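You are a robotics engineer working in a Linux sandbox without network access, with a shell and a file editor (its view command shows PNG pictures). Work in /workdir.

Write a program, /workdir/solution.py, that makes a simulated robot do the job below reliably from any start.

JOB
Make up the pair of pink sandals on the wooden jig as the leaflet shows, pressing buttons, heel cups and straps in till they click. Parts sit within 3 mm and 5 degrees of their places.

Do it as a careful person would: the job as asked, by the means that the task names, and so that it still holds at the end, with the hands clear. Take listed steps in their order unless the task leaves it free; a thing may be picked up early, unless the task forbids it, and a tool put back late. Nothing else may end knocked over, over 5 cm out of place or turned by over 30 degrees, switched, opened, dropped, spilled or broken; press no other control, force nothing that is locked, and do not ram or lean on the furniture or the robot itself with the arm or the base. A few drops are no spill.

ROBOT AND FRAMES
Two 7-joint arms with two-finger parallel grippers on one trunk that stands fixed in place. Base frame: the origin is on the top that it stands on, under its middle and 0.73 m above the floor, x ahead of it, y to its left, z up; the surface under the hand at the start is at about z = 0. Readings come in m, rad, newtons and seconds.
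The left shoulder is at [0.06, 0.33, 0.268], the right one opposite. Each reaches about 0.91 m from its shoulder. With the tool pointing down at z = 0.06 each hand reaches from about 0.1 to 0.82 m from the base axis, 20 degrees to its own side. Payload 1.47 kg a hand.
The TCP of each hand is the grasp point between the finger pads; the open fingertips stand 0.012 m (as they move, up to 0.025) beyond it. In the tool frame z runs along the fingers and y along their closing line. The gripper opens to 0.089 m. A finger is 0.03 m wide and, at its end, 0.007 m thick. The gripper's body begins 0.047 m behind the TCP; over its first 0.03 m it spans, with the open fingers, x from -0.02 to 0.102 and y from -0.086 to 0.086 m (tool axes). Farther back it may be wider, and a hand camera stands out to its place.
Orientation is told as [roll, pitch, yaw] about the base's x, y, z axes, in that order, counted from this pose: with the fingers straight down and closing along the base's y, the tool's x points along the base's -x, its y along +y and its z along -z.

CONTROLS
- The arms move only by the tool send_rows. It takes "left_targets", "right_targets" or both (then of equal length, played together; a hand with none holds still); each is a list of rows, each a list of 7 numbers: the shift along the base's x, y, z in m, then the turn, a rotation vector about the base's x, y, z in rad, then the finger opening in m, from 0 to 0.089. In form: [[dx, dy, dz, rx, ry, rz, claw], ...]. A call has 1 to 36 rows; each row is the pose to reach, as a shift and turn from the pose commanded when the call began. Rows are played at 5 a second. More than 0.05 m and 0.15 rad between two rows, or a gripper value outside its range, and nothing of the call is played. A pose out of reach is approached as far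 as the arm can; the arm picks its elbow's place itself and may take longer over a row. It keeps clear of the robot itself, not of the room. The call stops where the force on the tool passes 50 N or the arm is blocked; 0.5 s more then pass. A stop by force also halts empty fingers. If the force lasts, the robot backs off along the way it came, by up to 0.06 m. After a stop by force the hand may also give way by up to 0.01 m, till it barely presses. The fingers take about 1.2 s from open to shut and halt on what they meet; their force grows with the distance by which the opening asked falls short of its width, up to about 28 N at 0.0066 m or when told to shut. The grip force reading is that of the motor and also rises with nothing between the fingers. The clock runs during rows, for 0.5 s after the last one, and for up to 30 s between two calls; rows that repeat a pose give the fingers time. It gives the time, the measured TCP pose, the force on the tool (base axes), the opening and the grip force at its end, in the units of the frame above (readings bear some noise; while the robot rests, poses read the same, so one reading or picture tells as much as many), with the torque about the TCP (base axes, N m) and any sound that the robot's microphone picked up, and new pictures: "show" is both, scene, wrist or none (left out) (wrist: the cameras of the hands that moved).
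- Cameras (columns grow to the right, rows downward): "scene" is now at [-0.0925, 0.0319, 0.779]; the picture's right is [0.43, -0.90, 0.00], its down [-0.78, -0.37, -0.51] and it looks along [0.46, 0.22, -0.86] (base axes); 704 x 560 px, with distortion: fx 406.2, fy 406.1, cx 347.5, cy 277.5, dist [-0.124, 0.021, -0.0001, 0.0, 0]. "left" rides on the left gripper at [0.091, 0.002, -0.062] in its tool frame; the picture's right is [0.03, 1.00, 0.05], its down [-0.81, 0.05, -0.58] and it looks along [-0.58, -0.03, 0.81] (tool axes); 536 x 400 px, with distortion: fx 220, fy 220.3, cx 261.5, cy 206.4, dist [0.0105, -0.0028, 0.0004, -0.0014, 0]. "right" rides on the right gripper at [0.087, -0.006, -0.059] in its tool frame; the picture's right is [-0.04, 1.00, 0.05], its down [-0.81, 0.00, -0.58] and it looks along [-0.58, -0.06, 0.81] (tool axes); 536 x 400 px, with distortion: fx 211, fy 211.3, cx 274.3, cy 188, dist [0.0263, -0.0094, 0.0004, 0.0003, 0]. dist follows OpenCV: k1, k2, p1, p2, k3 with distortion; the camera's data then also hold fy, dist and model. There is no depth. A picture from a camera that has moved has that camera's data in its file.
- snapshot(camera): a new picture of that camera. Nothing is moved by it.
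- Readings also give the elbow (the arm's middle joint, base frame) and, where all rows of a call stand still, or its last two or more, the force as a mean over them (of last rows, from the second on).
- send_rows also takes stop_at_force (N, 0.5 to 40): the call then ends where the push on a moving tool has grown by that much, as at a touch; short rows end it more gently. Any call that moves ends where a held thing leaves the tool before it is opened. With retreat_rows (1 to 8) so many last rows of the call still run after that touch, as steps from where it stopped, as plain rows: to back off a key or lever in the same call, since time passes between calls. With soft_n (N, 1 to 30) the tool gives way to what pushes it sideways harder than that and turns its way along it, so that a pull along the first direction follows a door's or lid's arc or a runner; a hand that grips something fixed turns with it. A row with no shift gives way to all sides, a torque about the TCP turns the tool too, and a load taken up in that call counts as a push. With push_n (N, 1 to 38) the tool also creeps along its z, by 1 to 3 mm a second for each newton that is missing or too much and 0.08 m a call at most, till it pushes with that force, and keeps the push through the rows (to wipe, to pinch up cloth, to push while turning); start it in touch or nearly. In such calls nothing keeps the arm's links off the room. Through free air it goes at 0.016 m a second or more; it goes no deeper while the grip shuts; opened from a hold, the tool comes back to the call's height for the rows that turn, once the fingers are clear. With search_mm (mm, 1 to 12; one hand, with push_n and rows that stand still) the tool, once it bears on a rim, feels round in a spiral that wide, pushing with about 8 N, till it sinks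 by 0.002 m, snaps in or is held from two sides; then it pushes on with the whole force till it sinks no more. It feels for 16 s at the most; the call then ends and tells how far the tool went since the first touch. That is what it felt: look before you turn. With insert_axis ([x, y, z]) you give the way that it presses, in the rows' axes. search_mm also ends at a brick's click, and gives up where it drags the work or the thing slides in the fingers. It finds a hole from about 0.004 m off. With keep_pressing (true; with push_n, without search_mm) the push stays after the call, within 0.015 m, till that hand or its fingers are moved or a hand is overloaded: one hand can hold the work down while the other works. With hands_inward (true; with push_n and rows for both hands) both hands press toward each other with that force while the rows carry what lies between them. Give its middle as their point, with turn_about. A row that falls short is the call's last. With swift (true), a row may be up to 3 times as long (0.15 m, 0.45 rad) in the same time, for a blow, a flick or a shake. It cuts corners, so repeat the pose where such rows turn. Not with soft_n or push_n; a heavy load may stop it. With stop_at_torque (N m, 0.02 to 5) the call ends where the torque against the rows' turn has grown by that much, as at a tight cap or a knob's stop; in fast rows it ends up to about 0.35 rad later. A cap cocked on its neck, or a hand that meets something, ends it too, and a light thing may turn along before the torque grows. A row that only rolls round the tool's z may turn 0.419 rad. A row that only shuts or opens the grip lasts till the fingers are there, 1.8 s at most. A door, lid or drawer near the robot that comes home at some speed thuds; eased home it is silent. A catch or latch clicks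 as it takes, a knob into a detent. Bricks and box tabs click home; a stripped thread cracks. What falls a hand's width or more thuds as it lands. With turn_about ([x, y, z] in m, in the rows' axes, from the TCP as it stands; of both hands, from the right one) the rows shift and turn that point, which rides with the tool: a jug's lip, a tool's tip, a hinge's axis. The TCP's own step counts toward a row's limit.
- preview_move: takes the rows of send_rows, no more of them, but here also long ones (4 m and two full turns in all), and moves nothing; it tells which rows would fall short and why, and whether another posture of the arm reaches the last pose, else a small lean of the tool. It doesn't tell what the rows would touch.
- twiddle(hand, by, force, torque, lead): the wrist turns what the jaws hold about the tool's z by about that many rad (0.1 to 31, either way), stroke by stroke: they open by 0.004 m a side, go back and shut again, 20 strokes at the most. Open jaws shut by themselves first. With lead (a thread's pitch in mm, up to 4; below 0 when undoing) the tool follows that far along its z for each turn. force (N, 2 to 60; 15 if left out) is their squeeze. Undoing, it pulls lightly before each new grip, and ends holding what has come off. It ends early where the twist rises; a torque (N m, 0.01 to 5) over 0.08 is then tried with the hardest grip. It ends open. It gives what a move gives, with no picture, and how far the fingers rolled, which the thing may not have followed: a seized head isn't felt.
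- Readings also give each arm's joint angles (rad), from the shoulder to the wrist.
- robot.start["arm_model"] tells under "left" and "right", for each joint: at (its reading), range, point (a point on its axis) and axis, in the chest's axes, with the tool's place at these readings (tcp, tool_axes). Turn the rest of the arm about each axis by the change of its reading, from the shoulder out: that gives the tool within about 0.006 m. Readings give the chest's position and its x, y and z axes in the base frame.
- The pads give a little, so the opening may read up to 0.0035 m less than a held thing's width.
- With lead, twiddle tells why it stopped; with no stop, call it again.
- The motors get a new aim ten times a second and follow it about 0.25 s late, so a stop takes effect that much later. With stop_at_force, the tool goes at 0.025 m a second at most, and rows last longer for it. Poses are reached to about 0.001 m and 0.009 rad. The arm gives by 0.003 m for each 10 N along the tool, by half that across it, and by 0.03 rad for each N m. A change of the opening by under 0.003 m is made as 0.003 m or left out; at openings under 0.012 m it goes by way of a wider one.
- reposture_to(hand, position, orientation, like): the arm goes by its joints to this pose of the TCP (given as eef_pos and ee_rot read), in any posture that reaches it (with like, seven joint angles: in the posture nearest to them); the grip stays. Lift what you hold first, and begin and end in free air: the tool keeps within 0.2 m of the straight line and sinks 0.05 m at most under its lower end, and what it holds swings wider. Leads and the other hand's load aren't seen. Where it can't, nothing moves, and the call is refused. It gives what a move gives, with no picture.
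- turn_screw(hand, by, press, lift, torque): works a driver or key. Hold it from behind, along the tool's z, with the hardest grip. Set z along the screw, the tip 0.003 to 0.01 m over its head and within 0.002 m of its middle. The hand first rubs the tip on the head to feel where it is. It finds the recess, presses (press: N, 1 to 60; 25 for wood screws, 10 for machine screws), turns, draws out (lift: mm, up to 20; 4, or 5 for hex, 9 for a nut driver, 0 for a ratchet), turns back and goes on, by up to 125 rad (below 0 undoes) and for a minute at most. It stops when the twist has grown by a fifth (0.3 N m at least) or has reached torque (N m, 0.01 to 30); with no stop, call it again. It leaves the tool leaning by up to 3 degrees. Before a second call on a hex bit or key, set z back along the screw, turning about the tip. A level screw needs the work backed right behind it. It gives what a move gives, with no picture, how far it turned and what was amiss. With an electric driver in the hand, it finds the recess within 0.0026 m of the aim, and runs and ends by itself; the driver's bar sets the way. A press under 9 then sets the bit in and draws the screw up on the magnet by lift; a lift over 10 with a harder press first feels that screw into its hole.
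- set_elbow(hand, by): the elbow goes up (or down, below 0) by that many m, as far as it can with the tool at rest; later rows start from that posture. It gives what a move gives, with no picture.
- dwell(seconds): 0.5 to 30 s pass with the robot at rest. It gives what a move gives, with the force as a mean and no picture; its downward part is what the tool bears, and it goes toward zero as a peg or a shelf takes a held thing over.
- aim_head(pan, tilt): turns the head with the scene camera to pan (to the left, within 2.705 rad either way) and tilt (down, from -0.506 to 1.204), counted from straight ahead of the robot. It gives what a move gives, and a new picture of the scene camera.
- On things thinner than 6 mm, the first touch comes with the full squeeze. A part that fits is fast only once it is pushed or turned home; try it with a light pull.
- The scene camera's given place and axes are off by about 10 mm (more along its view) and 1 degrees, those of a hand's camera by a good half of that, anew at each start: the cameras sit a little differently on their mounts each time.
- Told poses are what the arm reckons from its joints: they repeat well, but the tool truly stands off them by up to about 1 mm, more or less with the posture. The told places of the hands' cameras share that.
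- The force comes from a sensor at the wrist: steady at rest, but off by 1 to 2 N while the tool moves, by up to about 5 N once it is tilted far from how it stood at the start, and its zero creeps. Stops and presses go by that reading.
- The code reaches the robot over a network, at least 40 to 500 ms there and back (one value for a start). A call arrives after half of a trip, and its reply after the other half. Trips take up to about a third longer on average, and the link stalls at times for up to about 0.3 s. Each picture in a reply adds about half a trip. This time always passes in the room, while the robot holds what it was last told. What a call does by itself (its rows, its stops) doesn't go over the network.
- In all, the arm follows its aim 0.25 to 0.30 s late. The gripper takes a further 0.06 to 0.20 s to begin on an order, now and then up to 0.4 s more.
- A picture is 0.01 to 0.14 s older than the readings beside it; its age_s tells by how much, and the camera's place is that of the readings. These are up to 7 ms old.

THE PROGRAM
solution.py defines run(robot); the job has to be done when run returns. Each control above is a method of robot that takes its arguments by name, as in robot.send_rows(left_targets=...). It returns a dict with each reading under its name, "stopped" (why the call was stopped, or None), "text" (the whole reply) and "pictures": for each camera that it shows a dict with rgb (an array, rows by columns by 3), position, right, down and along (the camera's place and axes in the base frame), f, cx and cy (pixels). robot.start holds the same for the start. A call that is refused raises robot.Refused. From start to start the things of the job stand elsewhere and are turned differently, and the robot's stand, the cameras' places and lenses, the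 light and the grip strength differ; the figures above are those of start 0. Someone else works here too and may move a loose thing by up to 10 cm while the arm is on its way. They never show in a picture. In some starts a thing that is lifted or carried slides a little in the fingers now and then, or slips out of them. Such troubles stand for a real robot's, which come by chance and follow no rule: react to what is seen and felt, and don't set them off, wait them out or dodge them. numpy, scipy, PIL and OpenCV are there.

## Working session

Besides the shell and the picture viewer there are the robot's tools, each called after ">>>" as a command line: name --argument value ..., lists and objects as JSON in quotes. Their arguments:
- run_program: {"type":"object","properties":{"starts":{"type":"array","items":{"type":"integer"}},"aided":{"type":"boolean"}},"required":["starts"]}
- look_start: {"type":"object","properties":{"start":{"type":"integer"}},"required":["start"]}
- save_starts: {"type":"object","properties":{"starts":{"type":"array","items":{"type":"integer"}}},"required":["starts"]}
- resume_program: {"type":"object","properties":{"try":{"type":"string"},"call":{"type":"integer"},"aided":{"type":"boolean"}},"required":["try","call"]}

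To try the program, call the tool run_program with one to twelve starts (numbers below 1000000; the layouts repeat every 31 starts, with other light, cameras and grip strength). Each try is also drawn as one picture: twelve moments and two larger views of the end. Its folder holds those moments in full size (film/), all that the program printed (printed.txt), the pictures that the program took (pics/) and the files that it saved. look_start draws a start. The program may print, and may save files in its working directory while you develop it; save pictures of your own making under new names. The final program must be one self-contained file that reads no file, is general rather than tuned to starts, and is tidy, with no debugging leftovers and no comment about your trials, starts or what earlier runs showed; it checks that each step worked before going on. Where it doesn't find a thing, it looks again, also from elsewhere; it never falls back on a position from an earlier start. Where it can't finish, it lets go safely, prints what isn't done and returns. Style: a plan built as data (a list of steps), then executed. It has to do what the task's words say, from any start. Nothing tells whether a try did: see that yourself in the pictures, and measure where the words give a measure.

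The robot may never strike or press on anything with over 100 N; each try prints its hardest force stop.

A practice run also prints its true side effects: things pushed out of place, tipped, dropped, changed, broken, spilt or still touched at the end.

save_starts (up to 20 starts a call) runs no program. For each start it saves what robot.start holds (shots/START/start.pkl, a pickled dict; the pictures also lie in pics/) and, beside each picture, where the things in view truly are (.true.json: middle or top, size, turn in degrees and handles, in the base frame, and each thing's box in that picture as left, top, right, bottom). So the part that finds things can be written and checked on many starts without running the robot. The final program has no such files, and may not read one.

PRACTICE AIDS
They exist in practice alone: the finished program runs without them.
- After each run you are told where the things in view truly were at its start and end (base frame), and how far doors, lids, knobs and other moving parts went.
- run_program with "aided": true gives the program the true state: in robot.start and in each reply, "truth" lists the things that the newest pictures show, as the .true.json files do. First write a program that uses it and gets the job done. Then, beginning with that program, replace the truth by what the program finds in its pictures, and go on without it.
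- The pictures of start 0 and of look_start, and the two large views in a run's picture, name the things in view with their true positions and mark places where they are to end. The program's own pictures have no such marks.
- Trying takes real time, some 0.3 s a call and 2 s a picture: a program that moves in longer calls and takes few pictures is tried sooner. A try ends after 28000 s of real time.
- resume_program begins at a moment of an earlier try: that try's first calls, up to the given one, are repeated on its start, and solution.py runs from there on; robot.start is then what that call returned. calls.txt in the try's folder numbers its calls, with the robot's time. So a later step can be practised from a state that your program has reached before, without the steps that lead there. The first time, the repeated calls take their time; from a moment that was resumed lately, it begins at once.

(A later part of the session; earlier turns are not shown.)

```bash
cd /workdir && cat src/40_find.py src/50_bench.py
```

```text
# ---------------------------------------------------------------- finding the jig and the parts

FAINT, LIKELY, SURE = 0.35, 0.42, 0.55  # scores of a fit
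COLOURED = {"pink": UPPERS, "teal": ("button",)}

# The ways in which each kind of part comes to rest: its own direction that then points up.
RESTS = {"button": [Z, X, -Z], "heel cup": [Z, X, unit((-0.44, 0, -0.9))]}
RESTS.update({kind: [Z] for kind in SOLES}, **{kind: [Z, X, -Z] for kind in STRAPS})


class Part:
    """The jig or a part of the kit, and where it was last seen. Once fitted, a part has its seat."""

    def __init__(self, kind, side, fit):
        self.kind, self.side, self.shape = kind, side, SHAPES[kind, side]
        self.pose, self.scale, self.score = fit.pose, fit.scale, fit.score
        self.evidence = (fit.score - 0.35) * fit.count
        self.seat, self.clicked = None, False

    @property
    def middle(self):
        return apply(self.pose, self.shape.middle * self.scale)

    @property
    def skin(self):
        return apply(self.pose, self.shape.skin * self.scale)

    @property
    def triangles(self):
        return apply(self.pose, self.shape.points * self.scale)[self.shape.faces]


def cover(view, parts):
    """The pixels of a view that these parts take up, with a small margin."""
    mask = sum((view.shadow(part.shape, part.pose, part.scale) for part in parts), np.zeros_like(view.free))
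    return cv2.dilate(mask, np.ones((5, 5))) > 0


def best_views(views, place, count):
    """The views that show the place from nearest and steepest."""
    views = [view for view in views if view.shows(view.project(place + 0.03 * np.array([X, -X, Y, -Y]))).sum() > 2]
    return sorted(views, key=lambda view: norm(view.eye - place) ** 2 / (view.eye - place)[2])[:count]


def edge_field(views, grid, height):
    """The direction of the edge that the views show in each cell, as a complex number of twice its angle."""
    total, weights = 0, 1e-4
    for view in views:
        colours, weight = view.flatten(view.rgb, grid, height)
        along_x, along_y = np.gradient(cv2.GaussianBlur(np.log(colours + 10), (0, 0), 0.7), axis=(0, 1))
        field = ((along_x + 1j * along_y) ** 2).sum(2)
        weight = cv2.erode(weight, np.ones((5, 5))) ** 3
        total, weights = total + weight * field / (abs(field) + 0.01), weights + weight
    return ndimage.gaussian_filter(total / weights, 0.8)


def outline_matches(field, grid, loops, count):
    """The best places for any of the closed loops in a field of edges, as level poses."""
    spectrum, best, yaws = fft.fft2(field), np.zeros(grid.size), np.zeros(grid.size)
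    for loop, yaw in itertools.product(loops, np.arange(0, 360, 4) * DEG):
        points = loop @ (1, 1j) * np.exp(1j * yaw) / grid.step
        along = np.roll(points, 1) - np.roll(points, -1)
        stencil = np.zeros(grid.size, np.complex64)
        np.add.at(stencil, (points.real.round().astype(int), points.imag.round().astype(int)), -along / along.conj())
        score = fft.ifft2(spectrum * fft.fft2(stencil).conj()).real / len(points)
        yaws[score > best] = yaw
        best = np.maximum(best, score)
    peaks = np.argwhere((best == ndimage.maximum_filter(best, 15)) & (best > 0.2))
    peaks = sorted(peaks, key=lambda cell: -best[*cell])[:count]
    return [frame(grid.places(cell), rot(Z * yaws[*cell])) for cell in peaks]


def find_jig(views, low, high, spots):
    """The jig, whose size and height are those of the kit and the bench; or None."""
    levels = np.arange(-0.01, 0.035, MM)
    top = levels[np.exp(-((spots[:, 2:] - levels) / 0.002) ** 2).sum(0).argmax()]
    corners = np.array(oblong(0, 0, 0, *JIG_SIZE))[:, :2] * MM
    rim = np.vstack(np.linspace(corners, np.roll(corners, -1, 0), 30, endpoint=False, axis=1))
    grid, sizes, found = Grid(low, high, 0.003), (0.91, 0.97, 1.03, 1.09), []
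    for pose in outline_matches(edge_field(views, grid, top), grid, [rim * size for size in sizes], 3):
        near = best_views(views, pose[:3, 3], 5)
        for size, yaw in itertools.product(sizes, (0, np.pi)):
            guess = at_height(pose, top - THICKNESS["jig"] * MM) @ frame(axes=rot(Z * yaw))
            fit = Fit(near, SHAPES["jig", 0], guess, size, (.005, .005, .004, 0, 0, .03, .03), (6, 4, 3, 2, 1.5))
            found.append(Part("jig", 0, fit))
        jig = max(found, key=lambda part: part.score)
        if jig.score > SURE:
            return jig
    return None


def sole_kind(views, pose):
    """Which layer a sole at this pose is, by its colour."""
    samples = [view.flatten(view.rgb, Grid((-0.06, -0.015), (0.06, 0.015), 0.003, pose)) for view in views]
    red, green, blue = np.median(np.vstack([colours[weight > 0] for colours, weight in samples]), 0)
    return "outsole" if red < 90 and red < 1.4 * blue else "midsole" if red > 1.25 * green else "footbed"


def find_soles(views, low, high, jig, known):
    """The soles between two corners, other than those that are known."""
    grid, top = Grid(low, high, 0.003), jig.pose[2, 3] + 0.01
    loops, found = [outline(side) * MM * jig.scale for side in SIDES], []
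    for pose in outline_matches(edge_field(views, grid, top), grid, loops, 12):
        pose, near = at_height(pose, top), best_views(views, pose[:3, 3], 4)
        if not near or any(part.kind in SOLES and norm(part.middle - pose[:3, 3]) < 0.012 for part in known):
            continue
        kind, tries = sole_kind(near, pose), []
        for side, yaw in itertools.product(SIDES, (0, np.pi)):
            guess = pose @ frame(-Z * THICKNESS[kind] * MM, rot(Z * yaw))
            slack = (.005, .005, .005, .03, .03, .05, 0)
            tries.append(Part(kind, side, Fit(near, SHAPES[kind, side], guess, jig.scale, slack)))
        found.append(max(tries, key=lambda part: part.score))
    return found


def coloured_points(views, material, low, high, table):
    """The places over the bench where the views agree in showing the material's colour."""
    grid, tints, points = Grid(low, high, 0.003), [view.tint(material) for view in views], []
    for height in table + np.arange(0.002, 0.09, 0.004):
        tint, weight = np.stack([view.flatten(image, grid, height) for view, image in zip(views, tints)], 1)
        agreed = ((tint * weight).sum(0) > 0.6 * weight.sum(0)) & (((tint > 0.4) & (weight > 0)).sum(0) > 1)
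        points.append(grid.places(np.argwhere(agreed)) + Z * height)
    return np.vstack(points)


def button_by_hole(views, button, screens):
    """The button, turned over if the views show its hole on the other face."""
    votes = 0
    for view in views:
        toward = unit(view.eye - button.middle) @ button.pose[:3, 2]
        face = button.pose @ frame(Z * 8.5 * MM * (toward > 0))
        green, weight = view.flatten(view.rgb[..., 1].copy(), Grid((-0.007,) * 2, (0.008,) * 2, MM, face))
        if abs(toward) > 0.4 and weight.all():
            rim = np.median([green[0], green[-1], green[:, 0], green[:, -1]])
            hole = cv2.blur(green, (3, 3))[5:-5, 5:-5].min() < 0.6 * rim
            votes += (1 if hole == (toward < 0) else -1) / norm(view.eye - button.middle)
    if votes >= 0:
        return button
    pose = button.pose @ frame(2 * button.shape.middle * button.scale, rot(Y * np.pi))
    return Part("button", 0, Fit(views, button.shape, pose, button.scale, (.002,) * 3 + (.02, .02, 0, 0), screens=screens))


class Blob:
    """A spot of colour, as the views show it on small screens set square to their lines of sight."""
    STEP, CELLS = 0.003, 48

    def __init__(self, views, material, centre, known):
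        self.material, self.centre, self.views, self.screens = material, centre, [], []
        self.neighbours = [part for part in known if norm(part.middle - centre) < 0.07 + part.shape.radius]
        alike = [part for part in self.neighbours if part.kind in COLOURED[material]]
        corner = np.full(2, self.STEP * self.CELLS / 2)
        for view in best_views(views, centre, 6):
            axes = levelling(unit(centre - view.eye)).T
            odds, weight = view.flatten((view.tint(material) - 0.4) * ~cover(view, alike),
                                        Grid(-corner, corner, self.STEP, frame(centre, axes)))
            if (odds[16:-16, 16:-16] > 0).sum() > 12:
                self.views.append(view)
                self.screens.append((axes, fft.rfft2(odds * (weight > 0))))

    def poses(self, shape, scale, turns, floor, ceiling):
        """The poses, with the foot between two heights, in which the shape's coloured side best covers the spot."""
        coloured = shape.skin_stuff == MATERIALS.index(self.material)
        points, normals = (shape.skin[coloured] - shape.middle) * scale / self.STEP, shape.skin_normals[coloured]
        shifts, scores = np.argwhere(np.ones((17, 17, 19))) - (8, 8, 13), 0
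        for axes, spectrum in self.screens:
            turn, point = np.nonzero(axes[:, 2] @ turns @ normals.T < 0)
            rows, columns = ((axes.T @ turns)[:, :2] @ points.T)[turn, :, point].round().astype(int).T
            stencils = np.zeros((len(turns), self.CELLS, self.CELLS), np.float32)
            stencils[turn, rows, columns] = 1
            rows, columns = (shifts @ axes[:, :2] + self.CELLS / 2).round().astype(int).T
            scores += fft.irfft2(spectrum * fft.rfft2(stencils).conj())[:, rows, columns]
        feet = (turns[:, 2] @ (shape.solid - shape.middle).T).min(1, keepdims=True) * scale
        feet = feet + self.centre[2] + shifts[:, 2] * self.STEP
        scores[(feet < floor) | (feet > ceiling)] = -np.inf
        merit, poses = scores.max(1), []
        for _ in range(4):
            turn, shift = turns[merit.argmax()], shifts[scores[merit.argmax()].argmax()] * self.STEP
            poses.append(frame(self.centre + shift - turn @ shape.middle * scale, turn))
            merit[(turns * turn).sum((1, 2)) > 2.5] = -np.inf
        return poses

    def identify(self, scale, table):
        """The part that best explains the spot: one at rest, or else one that leans any way."""
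        tries, screens = [], [part.triangles for part in self.neighbours]
        for leaning in (False, True):
            for kind in COLOURED[self.material]:
                turns = [rot(Z * yaw) @ levelling(up) for up in RESTS[kind] for yaw in np.arange(0, 360, 10) * DEG]
                turns = Rotation.random(1500, 0).as_matrix() if leaning else np.array(turns)
                slack = (.004, .004, .004) + (.2 if leaning else .04,) * 2 + (.2, 0)
                for pose in self.poses(SHAPES[kind, 0], scale, turns, table - 0.003, table + (.06 if leaning else .016)):
                    fit = Fit(self.views, SHAPES[kind, 0], pose, scale, slack, (5, 4, 3, 2, 1.5), screens)
                    tries.append(Part(kind, 0, fit))
            best = max(tries, key=lambda part: part.evidence)
            if best.kind == "button":
                best = button_by_hole(self.views, best, screens)
            if best.score > SURE:
                break
        return best


def unexplained(points, views, part):
    """Those of the points that most views don't show within the part's outline."""
    votes = np.zeros(len(points))
    for view in best_views(views, part.middle, 8):
        pixels = view.project(points)
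        shown = view.shows(pixels)
        columns, rows = pixels[shown].round().astype(int).T
        votes[shown] += cover(view, [part])[rows, columns] - 0.55
    return points[votes <= 0]


def find_small_parts(views, material, low, high, jig, known):
    """The parts of one colour between two corners, other than those that are known."""
    points, found = coloured_points(views, material, low, high, jig.pose[2, 3]), []
    for part in known:
        if part.kind in COLOURED[material]:
            points = unexplained(points, views, part)
    for _ in range(14):
        crowd = max(KDTree(points).query_ball_point(points[::5], 0.035), key=len, default=[])
        if len(crowd) < 25:
            break
        blob = Blob(views, material, points[crowd].mean(0), known + found)
        points = np.delete(points, crowd, 0)
        if blob.views and (part := blob.identify(jig.scale)).score > LIKELY:
            points = unexplained(points, views, part)
            found.append(part)
    return found


# ---------------------------------------------------------------- the bench

KIT = Counter({("button", 0): 4, **{(kind, 0): 2 for kind in UPPERS},
               **{key: 1 for key in itertools.product(SOLES, SIDES)}})
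WORK_AREA = (-0.1, -0.65), (0.98, 1.078)
LEAFLET_LEAN, LEAFLET_SIZE = np.tan(30 * DEG), (0.19, 0.42, 0.265)
RACK_HEIGHT, CLUTTER_HEIGHT = 0.0125, 0.06
MARGINS = SNUG, NEAR, WIDE = 0, 0.0075, 0.02


class Bench:
    """The jig, the parts that have been found, and a chart of how high everything else stands."""

    def __init__(self, views, spots):
        self.jig, self.parts = find_jig(views, *WORK_AREA, spots), []
        if self.jig is None:
            raise Setback("the jig isn't to be seen")
        self.scale, self.table = self.jig.scale, self.jig.pose[2, 3]
        self.grid = Grid((-0.7, -1), (0.5, 1), 0.0025, self.jig.pose)
        self.places = self.grid.places(np.stack(np.indices(self.grid.size), -1))
        self.heights = np.zeros(self.grid.size, np.float32)
        self.doubts = self.usable = self.heights

    @property
    def missing(self):
        return KIT - Counter((part.kind, part.side) for part in self.parts)

    def take_stock(self, views, low, high):
        """Adds those missing parts that the views show between two corners."""
        kinds, found = {kind for kind, _ in self.missing}, []
        if kinds & set(SOLES):
            found += find_soles(views, low, high, self.jig, self.parts)
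        for material in COLOURED:
            if kinds & set(COLOURED[material]):
                found += find_small_parts(views, material, low, high, self.jig, self.parts)
        for part in sorted(found, key=lambda part: -part.score):
            twice = any(other.kind == part.kind and norm(other.middle - part.middle) < 0.012 for other in self.parts)
            if part.score > LIKELY and (part.kind, part.side) in self.missing and not twice:
                self.parts.append(part)

    def surfaces(self, views):
        """The cells that look like wood, and those that look neither like it nor like the bare top."""
        votes, weights = 0, 1e-6
        for view in views:
            colours, weight = view.flatten(np.dstack([view.rgb, cover(view, self.parts)]), self.grid, 0.006)
            red, green, blue = np.log(colours[..., :3] + 10).transpose(2, 0, 1)
            red, blue, weight = red - green, blue - green, cv2.erode(weight ** 3 * (colours[..., 3] == 0), None)
            smooth = cv2.morphologyEx(green, cv2.MORPH_GRADIENT, np.ones((3, 3))) < 0.15
            looks = smooth & (np.hypot(red, blue) < 0.22), (red > 0.05) & (red - blue > 0.3) & (red + blue < 0.25)
            votes, weights = votes + weight * np.array(looks), weights + weight
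        bare, wood = votes / weights
        other = ndimage.binary_closing((bare + wood < 0.3) & (weights > 0.01), iterations=2)
        nearest = ndimage.distance_transform_edt(weights < 0.01, return_distances=False, return_indices=True)
        return ndimage.binary_opening(wood[*nearest] > 0.5, iterations=4), ndimage.binary_opening(other, iterations=4)

    def chart(self, views, spots, arms):
        """Charts the racks, other loose things, and the leaflets that lean in a row against the wall."""
        wood, other = self.surfaces(views)
        x, y, _ = apply(inv(self.jig.pose), self.places).transpose(2, 0, 1)
        for part in self.parts:
            if part.kind in SOLES or part.skin[:, 2].min() < self.table + 0.002:
                taken = self.grid.hull(part.skin)
                wood, other = wood & ~taken, other & ~taken
        spots = apply(inv(self.jig.pose), spots)
        edge, (depth, width, top) = JIG_SIZE[0] * MM * self.scale / 2, LEAFLET_SIZE
        printed = spots[(spots[:, 0] > edge) & (abs(spots[:, 1]) < width / 2) & (spots[:, 2] > 0.025)]
        foot = np.median(printed @ (1, 0, -LEAFLET_LEAN)) if len(printed) > 8 else edge + 0.02
        middles = np.array([part.middle for part in self.parts + [self.jig]])
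        spread = abs(apply(inv(self.jig.pose), middles)[:, 1]).max() + 0.1
        leaflets = ((x - foot) / LEAFLET_LEAN).clip(0, top) * ((abs(y) < width / 2) | (abs(y) > spread))
        self.heights = np.maximum.reduce([leaflets, x > foot + depth, RACK_HEIGHT * ndimage.binary_erosion(wood)])
        self.doubts = CLUTTER_HEIGHT * other
        self.usable = self.grid.hull(np.vstack([middles] + [arm.shoulder for arm in arms])) & (abs(y) < spread - 0.1)

    def on(self, seat):
        return next((part for part in self.parts if part.seat == seat), None)

    def on_jig(self, part):
        return (abs(apply(inv(self.jig.pose), part.middle)[:2]) < np.multiply(JIG_SIZE, MM * self.scale / 2)).all()

    def confirm(self, views, part, least, slack=1):
        """Whether the views show the part about where it is thought to be; if so, its pose is put right."""
        screens = [other.triangles for other in self.parts if other is not part
                   and norm(other.middle - part.middle) < other.shape.radius + part.shape.radius + 0.05]
        lean = 0.001 if part.kind in (*SOLES, "jig") else 0.01
        slack = (.003, .003, .0004 * slack, lean * slack, lean * slack, .04 * (part.kind != "button"), 0)
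        fit = Fit(views, part.shape, part.pose, part.scale, slack, screens=screens)
        note("confirm", part.kind, fit.score, fit.count, gap(fit.pose, part.pose) * 1000, part=part, pose=fit.pose)
        if fit.score < least or fit.count < 20:
            return False
        if part.kind == "button":
            seen = Part(part.kind, 0, fit)
            if button_by_hole(views, seen, screens) is not seen:
                return False
        part.pose = fit.pose
        return True


class Relief:
    """How high the bench is everywhere, with all parts on it but one, and that grown by some margins."""

    def __init__(self, bench, without=None):
        self.bench, heights = bench, np.zeros(bench.grid.size, np.float32)
        triangles = np.vstack([part.triangles for part in bench.parts + [bench.jig] if part is not without])
        triangles = triangles[np.argsort(triangles[..., 2].max(1))]
        for corners, top in zip(bench.grid.cells(triangles)[..., ::-1].copy(), triangles[..., 2].max(1)):
            cv2.fillConvexPoly(heights, corners, top - bench.table)
        heights = np.maximum(heights, bench.heights).astype(np.float32)
        self.levels = {}
        for margin, doubt in zip(MARGINS, (0, 0.4, 1)):
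            disc = cv2.getStructuringElement(cv2.MORPH_ELLIPSE, (2 * round(margin / bench.grid.step) + 1,) * 2)
            self.levels[margin] = cv2.dilate(np.maximum(heights, doubt * bench.doubts, dtype=np.float32), disc)

    def sunk(self, points, margin):
        """For each set of points, how deep the deepest lies in the relief."""
        cells = self.bench.grid.cells(points)
        return (self.levels[margin][cells[..., 0], cells[..., 1]] - points[..., 2]).max(-1) + self.bench.table

    def free_spots(self, radius, arms, count):
        """Places spread over the bare top, each with at least this much room around it."""
        taken = (self.levels[NEAR] > MM) | (in_robot(self.bench.places[:, :, None], arms) > -0.04)
        room = ndimage.distance_transform_edt(~taken) * self.bench.grid.step * self.bench.usable
        merit = np.where(room > radius, room.clip(0, radius + 0.04), -np.inf)
        merit -= 0.1 * norm(self.bench.places - self.bench.jig.middle, axis=2)
        spots = []
        while len(spots) < count and np.isfinite(merit.max()):
            spots.append(self.bench.places.reshape(-1, 3)[merit.argmax()])
            merit[norm(self.bench.places - spots[-1], axis=2) < 0.08] = -np.inf
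        return spots


def in_robot(points, arms):
    """For each set of points, how deep the deepest lies in the arms' stands or the head's post."""
    posts = [(arm.shoulder[:2], 0.065) for arm in arms] + [((0, 0), 0.06)]
    return np.max([radius - norm(points[..., :2] - place, axis=-1).min(-1) for place, radius in posts], 0)
```

```bash
cd /workdir && cat src/60_plan.py src/90_run.py dev/full.py dev/rec.py build.py t8.py dev/data.py dev/replay.py
```

```text
# ---------------------------------------------------------------- choosing grips

# Where a part can be pinched, in mm: the middle between the fingers, their closing line, the direction
# from which they come by default, the width between them, and the half sizes of the patch that they bear on.
# Only the first pinch of a kind holds it well enough to fit it; the others serve to move or turn it.
Pinch = namedtuple("Pinch", "middle closing coming width patch")
PINCHES = {(kind, side): [Pinch((x, y * side, THICKNESS[kind] / 2), rot(Z * side * yaw * DEG) @ Y, Z, width,
                                (14, THICKNESS[kind] / 2))
                          for x, y, yaw, width in ((-23, 2.6, 2.7, 54.8), (36, 0, 0, 70.4), (-45, 1.5, 3, 54.3))]
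           for kind in SOLES for side in SIDES}
PINCHES.update({("outsole", side): PINCHES["outsole", side] + [
    Pinch((DOWELS[1][0], DOWELS[1][1] * side, 23), closing, Z, 6.1, (4, 11)) for closing in (X, Y)] for side in SIDES})
PINCHES["button", 0] = [Pinch((0, 0, 4), Y, Z, 23, (4, 4))]
PINCHES["heel cup", 0] = [Pinch((10, 0, 11), Y, Z, 45.2, (12, 10))] + [
    Pinch(rot(Z * yaw) @ (-17.1, 0, 22), rot(Z * yaw) @ X, Z, 11.4, (15, 9)) for yaw in (-0.6, 0, 0.6)]
PINCHES["buckle strap", 0] = [Pinch((0, 0, 6), Y, Z, 45.5, (9.5, 5.5)), Pinch((0, 0, 34.3), Z, X, 20.4, (15, 9.5))] + [
    Pinch((0, y, 20), X, Z, 19, (4, 12)) for y in (-17, 17)]
PINCHES["flower strap", 0] = [Pinch((0, 0, 5), Y, Z, 61.2, (9.5, 4.5)), Pinch((0, 0, 26.4), Z, X, 14.3, (15, 9.5))] + [
    Pinch((0, y, 12), X, Z, 19, (4, 8)) for y in (-26, 26)]
CLEARANCE, HOVER = 1.4 * MM, 0.06

Transfer = namedtuple("Transfer", "arm pose grip width target final cost")


def twins(part, pose, fineness=1):
    """The poses in which a part looks as it does in this one."""
    count = {"button": 24 * fineness, **dict.fromkeys(STRAPS, 2)}.get(part.kind, 1)
    first = bearing(pose[2]) if part.kind == "button" else 0
    return [pose @ frame(axes=rot(Z * (first + k * 2 * np.pi / count))) for k in range(count)]


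class Grips:
    """Every way to hold a kind of part: the tool's pose in the part's frame, and what speaks against it."""

    def __init__(self, part):
        rows = []
        for number, pinch in enumerate(PINCHES[part.kind, part.side]):
            width = pinch.width * MM * part.scale
            axes = np.c_[np.cross(pinch.coming, pinch.closing), pinch.closing, -pinch.coming]
            patch = np.array([(x * pinch.patch[0], 0, z * pinch.patch[1])
                              for x in np.linspace(-1, 1, 9) for z in np.linspace(-1, 1, 9)]) * part.scale
            hooked = number > 0 and pinch.patch[0] == 15
            asides = (0, -6, 6, -12, 12) if number == 0 and part.kind not in SOLES else (0,)
            for angle, flip in itertools.product(np.arange(-180, 180, 15) * DEG, (0, np.pi)):
                turn = rot(Y * angle) @ rot(Z * flip)
                x, _, z = (patch @ turn).T
                depths = np.arange(z.max() - 2, z.min() + 2, -max(1.2, z.max() / (3.5 if number == 0 else 2)))
                for depth, aside in itertools.product(depths, asides):
                    share = np.mean(((15.5 - abs(x - aside)).clip(0, 1)) * (depth + 0.5 - z).clip(0, 1))
                    if share > 0.2 and not (hooked and abs(np.sin(angle)) > 0.55):
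                        place = (np.array(pinch.middle) * part.scale + axes @ turn @ (aside, 0, depth)) * MM
                        pose = frame(place, axes @ turn) @ frame(-Z * fingertip(width))
                        cost = 1 + 1.5 * (1 - share) ** 2 + 0.01 * abs(aside) + 0.5 * (number > 0)
                        rows.append((pose, width, cost, number == 0))
        self.poses, self.widths, self.costs, self.firm = map(np.array, zip(*rows))
        hands = {width: hand_points(width) for width in set(self.widths)}
        self.fingers, self.bodies = (np.array([apply(pose, hands[width][k]) for pose, width, *_ in rows]) for k in (0, 1))


class Planner:
    """Finds the safest chain of transfers that brings a part from where it lies to its seat."""

    def __init__(self, bench, arms, part, mishaps):
        self.bench, self.arms, self.part, self.mishaps = bench, arms, part, mishaps
        self.relief, self.grips = Relief(bench, part), Grips(part)

    def costs(self, pose, bare=False):
        """The cost of each arm and grip with the part at this pose, and how much too low the fingers would be."""
        tools = pose @ self.grips.poses
        lean = np.arccos(-tools[:, 2, 2].clip(-1, 1))
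        costs, low = np.full((len(self.arms), len(tools)), np.inf, np.float32), np.zeros(len(tools), np.float32)
        chosen = np.flatnonzero(lean < 68 * DEG)
        if bare:
            deep = self.bench.table - pose[2, 3] - (self.grips.fingers[chosen] @ pose[2, :3]).min(1)
            close = deep
        else:
            fingers = apply(pose, self.grips.fingers[chosen])
            deep, close = self.relief.sunk(fingers, SNUG), self.relief.sunk(fingers, NEAR)
        low[chosen] = (deep + CLEARANCE).clip(0)
        bodies = apply(pose, self.grips.bodies[chosen]) + Z * low[chosen, None, None]
        cost = 0.4 * lean[chosen] ** 2 + np.interp(close - low[chosen], (-CLEARANCE, 0.005), (0, 0.4))
        cost += np.interp(self.relief.sunk(bodies, NEAR), (-0.02, -0.006), (0, 0.3), right=np.inf)
        cost += np.interp(self.relief.sunk(bodies, WIDE), (-0.01, 0.02), (0, 0.5))
        cost += np.interp(in_robot(bodies, self.arms), (-0.07, -0.008), (0, 0.8), right=np.inf)
        costs[:, chosen] = [cost + arm.strain(tools[chosen]) for arm in self.arms]
        for arm, tool in self.mishaps:
            alike = ((tools * tool)[:, :3, :3].sum((1, 2)) > 2.85) & (norm((tools - tool)[:, :3, 3], axis=1) < 0.04)
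            costs[self.arms.index(arm)] += 0.8 * alike
        return costs, low

    def taking(self, pose):
        costs, low = self.costs(pose)
        return costs + np.interp(low, (0, 0.1 * MM, 2 * MM), (0, 0.5, 3), right=np.inf)

    def fitting(self, pose):
        lean = np.arccos(-self.grips.poses[:, 2, 2].clip(-1, 1))
        return self.taking(pose) + np.where(self.grips.firm & (lean < 20 * DEG), 5 * lean, np.inf)

    def stages(self):
        """Poses in which the part could rest on the bare top."""
        poses, shape = [], self.part.shape
        spots = self.relief.free_spots(shape.radius * (0.85 if self.part.kind in SOLES else 1) + 0.005, self.arms, 9)
        for spot, up, yaw in itertools.product(spots, RESTS[self.part.kind], np.arange(0, 360, 30) * DEG):
            turn = rot(Z * yaw) @ levelling(up)
            foot = np.r_[turn[:2] @ shape.middle, (shape.solid @ turn[2]).min()] * self.part.scale
            poses.append(frame(spot - foot, turn))
        return poses

    def awkwardness(self, arm, tool):
        """What the arm's real posture adds to the cost of a tool pose."""
        joints = arm.posture(tool)
        if joints is None or arm.solve(raised(tool, HOVER), joints) is None:
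            return np.inf
        pivots = arm.chain(joints)[1]
        forearm = np.linspace(pivots[5], pivots[3], 5)[:, None] + 0.05 * np.vstack([np.eye(3), -np.eye(3)])
        sunk = self.relief.sunk(np.vstack(forearm), WIDE)
        return np.interp(sunk, (-0.06, -0.015), (0, 0.6), right=np.inf) + abs(joints[2]) + 0.1 * abs(joints[4])

    def cheapest(self, poses, taking, putting, starts, seats):
        """The first transfer of the cheapest chain from one of the first poses to one of the last; or None."""
        weighed = np.zeros(taking.shape, bool)
        for _ in range(150):
            values = np.r_[np.full(len(poses) - seats, np.inf), np.zeros(seats)].astype(np.float32)
            for _ in range(4):
                onward = putting + values[:, None, None]
                totals = taking + (onward.min(0) + self.grips.costs).astype(np.float32)
                values[starts:-seats] = totals[starts:-seats].min((1, 2), initial=np.inf)
            state = totals[:starts].min((1, 2)).argmin()
            cost, ends = totals[state].min(), []
            if np.isinf(cost):
                break
            while state < len(poses) - seats and len(ends) < 8:
                arm, grip = np.unravel_index(totals[state].argmin(), totals.shape[1:])
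                ends += [(state, arm, grip), (onward[:, arm, grip].argmin(), arm, grip)]
                state = ends[-1][0]
            added = 0
            for state, arm, grip in [end for end in ends if not weighed[end]]:
                extra = self.awkwardness(self.arms[arm], poses[state] @ self.grips.poses[grip])
                alike = state, arm, (self.grips.poses * self.grips.poses[grip])[:, :3, :3].sum((1, 2)) > 2.99
                taking[alike], putting[alike], weighed[alike] = taking[alike] + extra, putting[alike] + extra, True
                added += extra
            if added < 0.25:
                (state, arm, grip), (target, *_) = ends[:2]
                return Transfer(self.arms[arm], poses[state], self.grips.poses[grip], self.grips.widths[grip],
                                poses[target], len(ends) == 2, cost + added)
        return None

    def transfer(self, seat):
        """The next transfer on the way to the seat's pose; or None."""
        starts, seats = twins(self.part, self.part.pose), twins(self.part, seat)
        first, last = [self.taking(pose) for pose in starts], [self.fitting(pose) for pose in seats]
        costs = np.array(first + last, np.float32)
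        direct = self.cheapest(starts + seats, costs, costs.copy(), len(starts), len(seats))
        if direct and direct.cost < 2.6:
            return direct
        stages = self.stages()
        staged = [self.costs(pose, bare=True) for pose in stages]
        first, last = list(costs[:len(starts)]), list(costs[len(starts):])
        taking = first + [cost + np.where(low > 0, np.inf, 0) for cost, low in staged] + last
        putting = first + [cost + np.interp(low, (0, 0.014), (0, 3), right=np.inf) for cost, low in staged] + last
        return self.cheapest(starts + stages + seats, np.array(taking, np.float32), np.array(putting, np.float32),
                             len(starts), len(seats)) or direct


# ---------------------------------------------------------------- the plan

Step = namedtuple("Step", "action seat")

# The leaflet, picture by picture: what goes on what, and where on the left sandal.
LEAFLET = [("outsole", "jig", [(0, SANDAL_OFFSET)]),
           ("midsole", "outsole", [(0, 0)]),
           ("footbed", "midsole", [(0, 0)]),
           ("button", "footbed", DOWELS),
           ("heel cup", "footbed", DOWELS[:1]),
           ("buckle strap", "footbed", [STRAPS["buckle strap"]["at"]]),
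           ("flower strap", "footbed", [STRAPS["flower strap"]["at"]])]
PLAN = [Step(action, Seat(kind, sandal, base, (*place, THICKNESS[base])))
        for kind, base, places in LEAFLET for sandal in SIDES for place in places
        for action in (["place"] if kind in SOLES else ["place", "press"])]
ATTEMPTS = 10


def describe(step):
    return f"{step.action} the {step.seat.kind} of the {'left' if step.seat.sandal == LEFT else 'right'} sandal"


def open_steps(bench):
    """The steps of the plan that are still to do."""
    parts = {part.seat: part for part in bench.parts} if bench else {}
    return [step for step in PLAN if step.seat not in parts or (step.action == "press" and not parts[step.seat].clicked)]


def run(robot):
    maker, attempts = Maker(robot), Counter()

    def attempt(action, *arguments):
        try:
            action(*arguments)
        except (Setback, robot.Refused) as setback:
            print(f"Setback: {setback}")
            return False
        return True

    while (steps := open_steps(maker.bench)) and attempts[steps[0]] < ATTEMPTS:
        attempts[steps[0]] += 1
        note("=====", describe(steps[0]))
        if maker.bench is None:
            attempt(maker.survey)
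        elif not attempt(getattr(maker, steps[0].action), steps[0].seat):
            attempt(maker.recover)
    for arm in maker.arms:
        attempt(maker.park, arm)
    print("Not done: " + "; ".join(map(describe, steps)) if steps else "Both sandals are made up.")
def note(*a, part=None, pose=None):
    a = [round(float(x), 3) if isinstance(x, (float, np.floating)) else x for x in a]
    if part is not None and Rec.truth:
        m = apply(pose, part.shape.middle * part.scale); K = [k for k in Rec.truth if part.kind in k['name']]
        if K: k = min(K, key=lambda k: norm(k['centre'] - m)); a += ['vs truth', (m - k['centre']) * 1000, k['tilt']]
    log(*a)
_print, _run = print, run
def print(*a, **k):
    if k: return _print(*a, **k)
    log('PRINT', *a)
    if not str(a[0]).startswith(('Setback', '  ')): _print(str(a[0])[:100])
def run(robot):
    t = time.time()
    try: _run(Rec(robot))
    except Exception: log(traceback.format_exc()); raise
    finally: log('real', time.time() - t, 'cpu', time.process_time())
import pickle, time, traceback
np.set_printoptions(suppress=True, precision=2, linewidth=200)
LOG = open('log.txt', 'w')
def log(*a):
    print(f'[{Rec.n} t{Rec.t:.0f}]', *a, file=LOG, flush=True)
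class Rec:
    n = 0; t = 0
    def __init__(s, r):
        s.r = r; s.start = r.start; s.Refused = r.Refused; s.f = open('rec.pkl', 'wb'); pickle.dump(('start', {}, dict(r.start)), s.f); Rec.truth = r.start.get('truth'); Rec.last = r.start
    def __getattr__(s, name):
        def call(**kw):
            try: r = getattr(s.r, name)(**kw)
            except s.r.Refused as e:
                pickle.dump((name, kw, str(e)), s.f); log('REFUSED', name, str(e)); raise
            Rec.n += 1; Rec.t = r.get('t', Rec.t); pickle.dump((name, kw, dict(r)), s.f); s.f.flush()
            if r.get('pictures'): Rec.truth = r.get('truth')
            if 't' in r:
                Rec.last = r
                extra = [l for l in r['text'].split('\n') if not l.startswith(('t:', 'left_', 'right_', 'chest', 'head', 'stops so', 'left joints', 'right joints'))]
                if extra: log('  >', ' | '.join(extra)[:260])
            elif name == 'preview_move' and 'short' in r['text']: log('  >', r['text'][:200])
            return r
        return call
import glob,sys
# build.py [-n MAXPREFIX] [dev files...]
a=sys.argv[1:]; top='99'
if a[:1]==['-n']: top=a[1]; a=a[2:]
s=''.join(open(f).read() for f in sorted(glob.glob('src/*.py')) if f[4:6]<=top).rstrip('\n')+'\n'
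for f in a: s+='\n\n'+open(f).read()
open('solution.py','w').write(s); compile(s,'solution.py','exec'); print(s.count('\n'),'lines')
import dis,builtins,types
def walk(c):
    yield c
    for k in c.co_consts:
        if isinstance(k,types.CodeType): yield from walk(k)
code=compile(s,'solution.py','exec'); g={'__name__':'x'}; exec(code,g)
miss={i.argval for c in walk(code) for i in dis.get_instructions(c) if i.opname=='LOAD_GLOBAL' and i.argval not in g and not hasattr(builtins,i.argval)}
print('UNDEFINED',miss) if miss else print('names ok', 'run' in g)
exec(open('dev/data.py').read())
def seat(b,p,side):
    at={'outsole':(0,0,0),'midsole':(0,0,8.3),'footbed':(0,0,21.1),'button':(*DOWELS[1],29.9),'heel cup':(*DOWELS[0],29.9)}.get(p.kind) or (*STRAPS[p.kind]['at'],29.9)
    return b.jig.pose@frame(np.array((at[0],(at[1]+SANDAL_OFFSET)*side,at[2]+14))*MM*b.scale)
def lean(T): return round(np.arccos(-T[2,2].clip(-1,1))/DEG)
ims=[]
for run in sys.argv[1:] or RUNS:
    arms,V,cloud,T=survey(run);t=time.time();b=Bench(V,cloud);b.take_stock(V,*WORK_AREA);b.chart(V,cloud,arms)
    print(run,'%.0fs'%(time.time()-t),dict(b.missing),[(p.kind,round(p.score,2)) for p in b.parts if not any(p.kind in k['name'] and norm(k['centre']-p.middle)<.006 for k in T)])
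    r=Relief(b);im=cv2.applyColorMap((np.sqrt(r.levels[NEAR]/.3)*255).clip(0,255).astype(np.uint8),cv2.COLORMAP_JET)
    for s in r.free_spots(.04,arms,9): cv2.circle(im,b.grid.cells(s)[::-1],3,(255,255,255),-1)
    ims.append(im[::-1,::-1][40:400,130:670])
    for kind in SOLES+('button',)+UPPERS:
        for k,p in enumerate(sorted([p for p in b.parts if p.kind==kind],key=lambda p:-p.middle[1])):
            S=seat(b,p,p.side or (1,-1)[k%2]);print(' |',kind[:3],end='');t=time.time()
            if kind=='button' and k>1: S=S@frame((-.0764*b.scale,0,0))
            for n in range(5):
                m=Planner(b,arms,p,[]).transfer(S)
                if m is None: print(' NONE',p.middle,end='');break
                print(' %s%d>%d%s %.1f'%(m.arm.name[0],lean(m.pose@m.grip),lean(m.target@m.grip),'*'*int(m.width<.021),m.cost),end='');p.pose=m.target
                if m.final: break
            p.pose=S
            if time.time()-t>2: print(' (%.0fs)'%(time.time()-t),end='')
    print()
sheet(ims,cols=2)
exec(open('dev/replay.py').read())
import os
def survey(run,n=13):
    """views, calibrated (cached calibration)"""
    R=load(run)
    class Rb: start=R[0][2]
    arms={k:Arm(Rb,k) for k in('left','right')};V=[];T={}
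    for i,(name,kw,r) in enumerate(R):
        if 't' in r:
            for a in arms.values(): a.read(r)
        for t in r.get('truth') or []: T.setdefault((t['name'],tuple(np.round(t['centre'],2))),t)
        if name=='snapshot' and kw['camera'] in arms:
            V.append(View(arms[kw['camera']],r['pictures'][kw['camera']]));V[-1].n=i
            if len(V)==n: break
    f=f'runs/{run}/cal{n}.pkl'
    if not os.path.exists(f):
        cloud=calibrate(list(arms.values()),V);pickle.dump((cloud,[(a.mount,a.joint_errors) for a in arms.values()]),open(f,'wb'))
    cloud,S=pickle.load(open(f,'rb'))
    for a,s in zip(arms.values(),S): a.mount,a.joint_errors=s;balance_colours(a,V)
    for v in V: v.update()
    return list(arms.values()),V,cloud,[t for t in T.values() if 'leaflet' not in t['name']]
RUNS=[f'013_start{s}' for s in (34,39,43,56,57,61)]
import pickle,sys,glob,time
from rp import load
for f in sorted(glob.glob('src/*.py')): exec(open(f).read())
np.set_printoptions(suppress=True,precision=2,linewidth=200)
def replay(run,ncal):
    R=load(run)
    class Rb: start=R[0][2]
    arms={n:Arm(Rb,n) for n in('left','right')};V={}
    for n,(name,kw,r) in enumerate(R):
        if 't' in r:
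            for a in arms.values(): a.read(r)
        if name=='snapshot' and kw['camera'] in arms: V[n]=View(arms[kw['camera']],r['pictures'][kw['camera']]);V[n].truth=r.get('truth');V[n].n=n
    cloud=calibrate(list(arms.values()),list(V.values())[:ncal])
    for v in V.values(): v.update()
    return R,arms,V,cloud
def overlay(V,shape,pose,scale,size=400,screens=()):
    out=[]
    for v in V:
        u=v.project(apply(pose,shape.points*scale)).clip([0,0],[536,400]);c=(u.min(0)+u.max(0))/2;r=np.ptp(u,axis=0).max()/2+6;k=size/2/r
        M=np.array([[k,0,size/2-k*c[0]],[0,k,size/2-k*c[1]]]);im=cv2.warpAffine(v.raw[...,::-1].copy(),M,(size,size),flags=cv2.INTER_CUBIC)
        for q in contours([v],shape,pose,scale,2,screens):
            for p,sg in zip(q.pixels,q.signed): cv2.circle(im,tuple(np.round((M@np.r_[p,1])*8).astype(int)),8,(0,255,0) if sg else (255,255,0),-1,cv2.LINE_AA,3)
        out.append(im)
    return out
def sheet(ims,f='v/a.png',cols=4):
    ims=ims+[ims[0]*0]*(-len(ims)%cols);cv2.imwrite(f,np.vstack([np.hstack(ims[i:i+cols]) for i in range(0,len(ims),cols)]))
```

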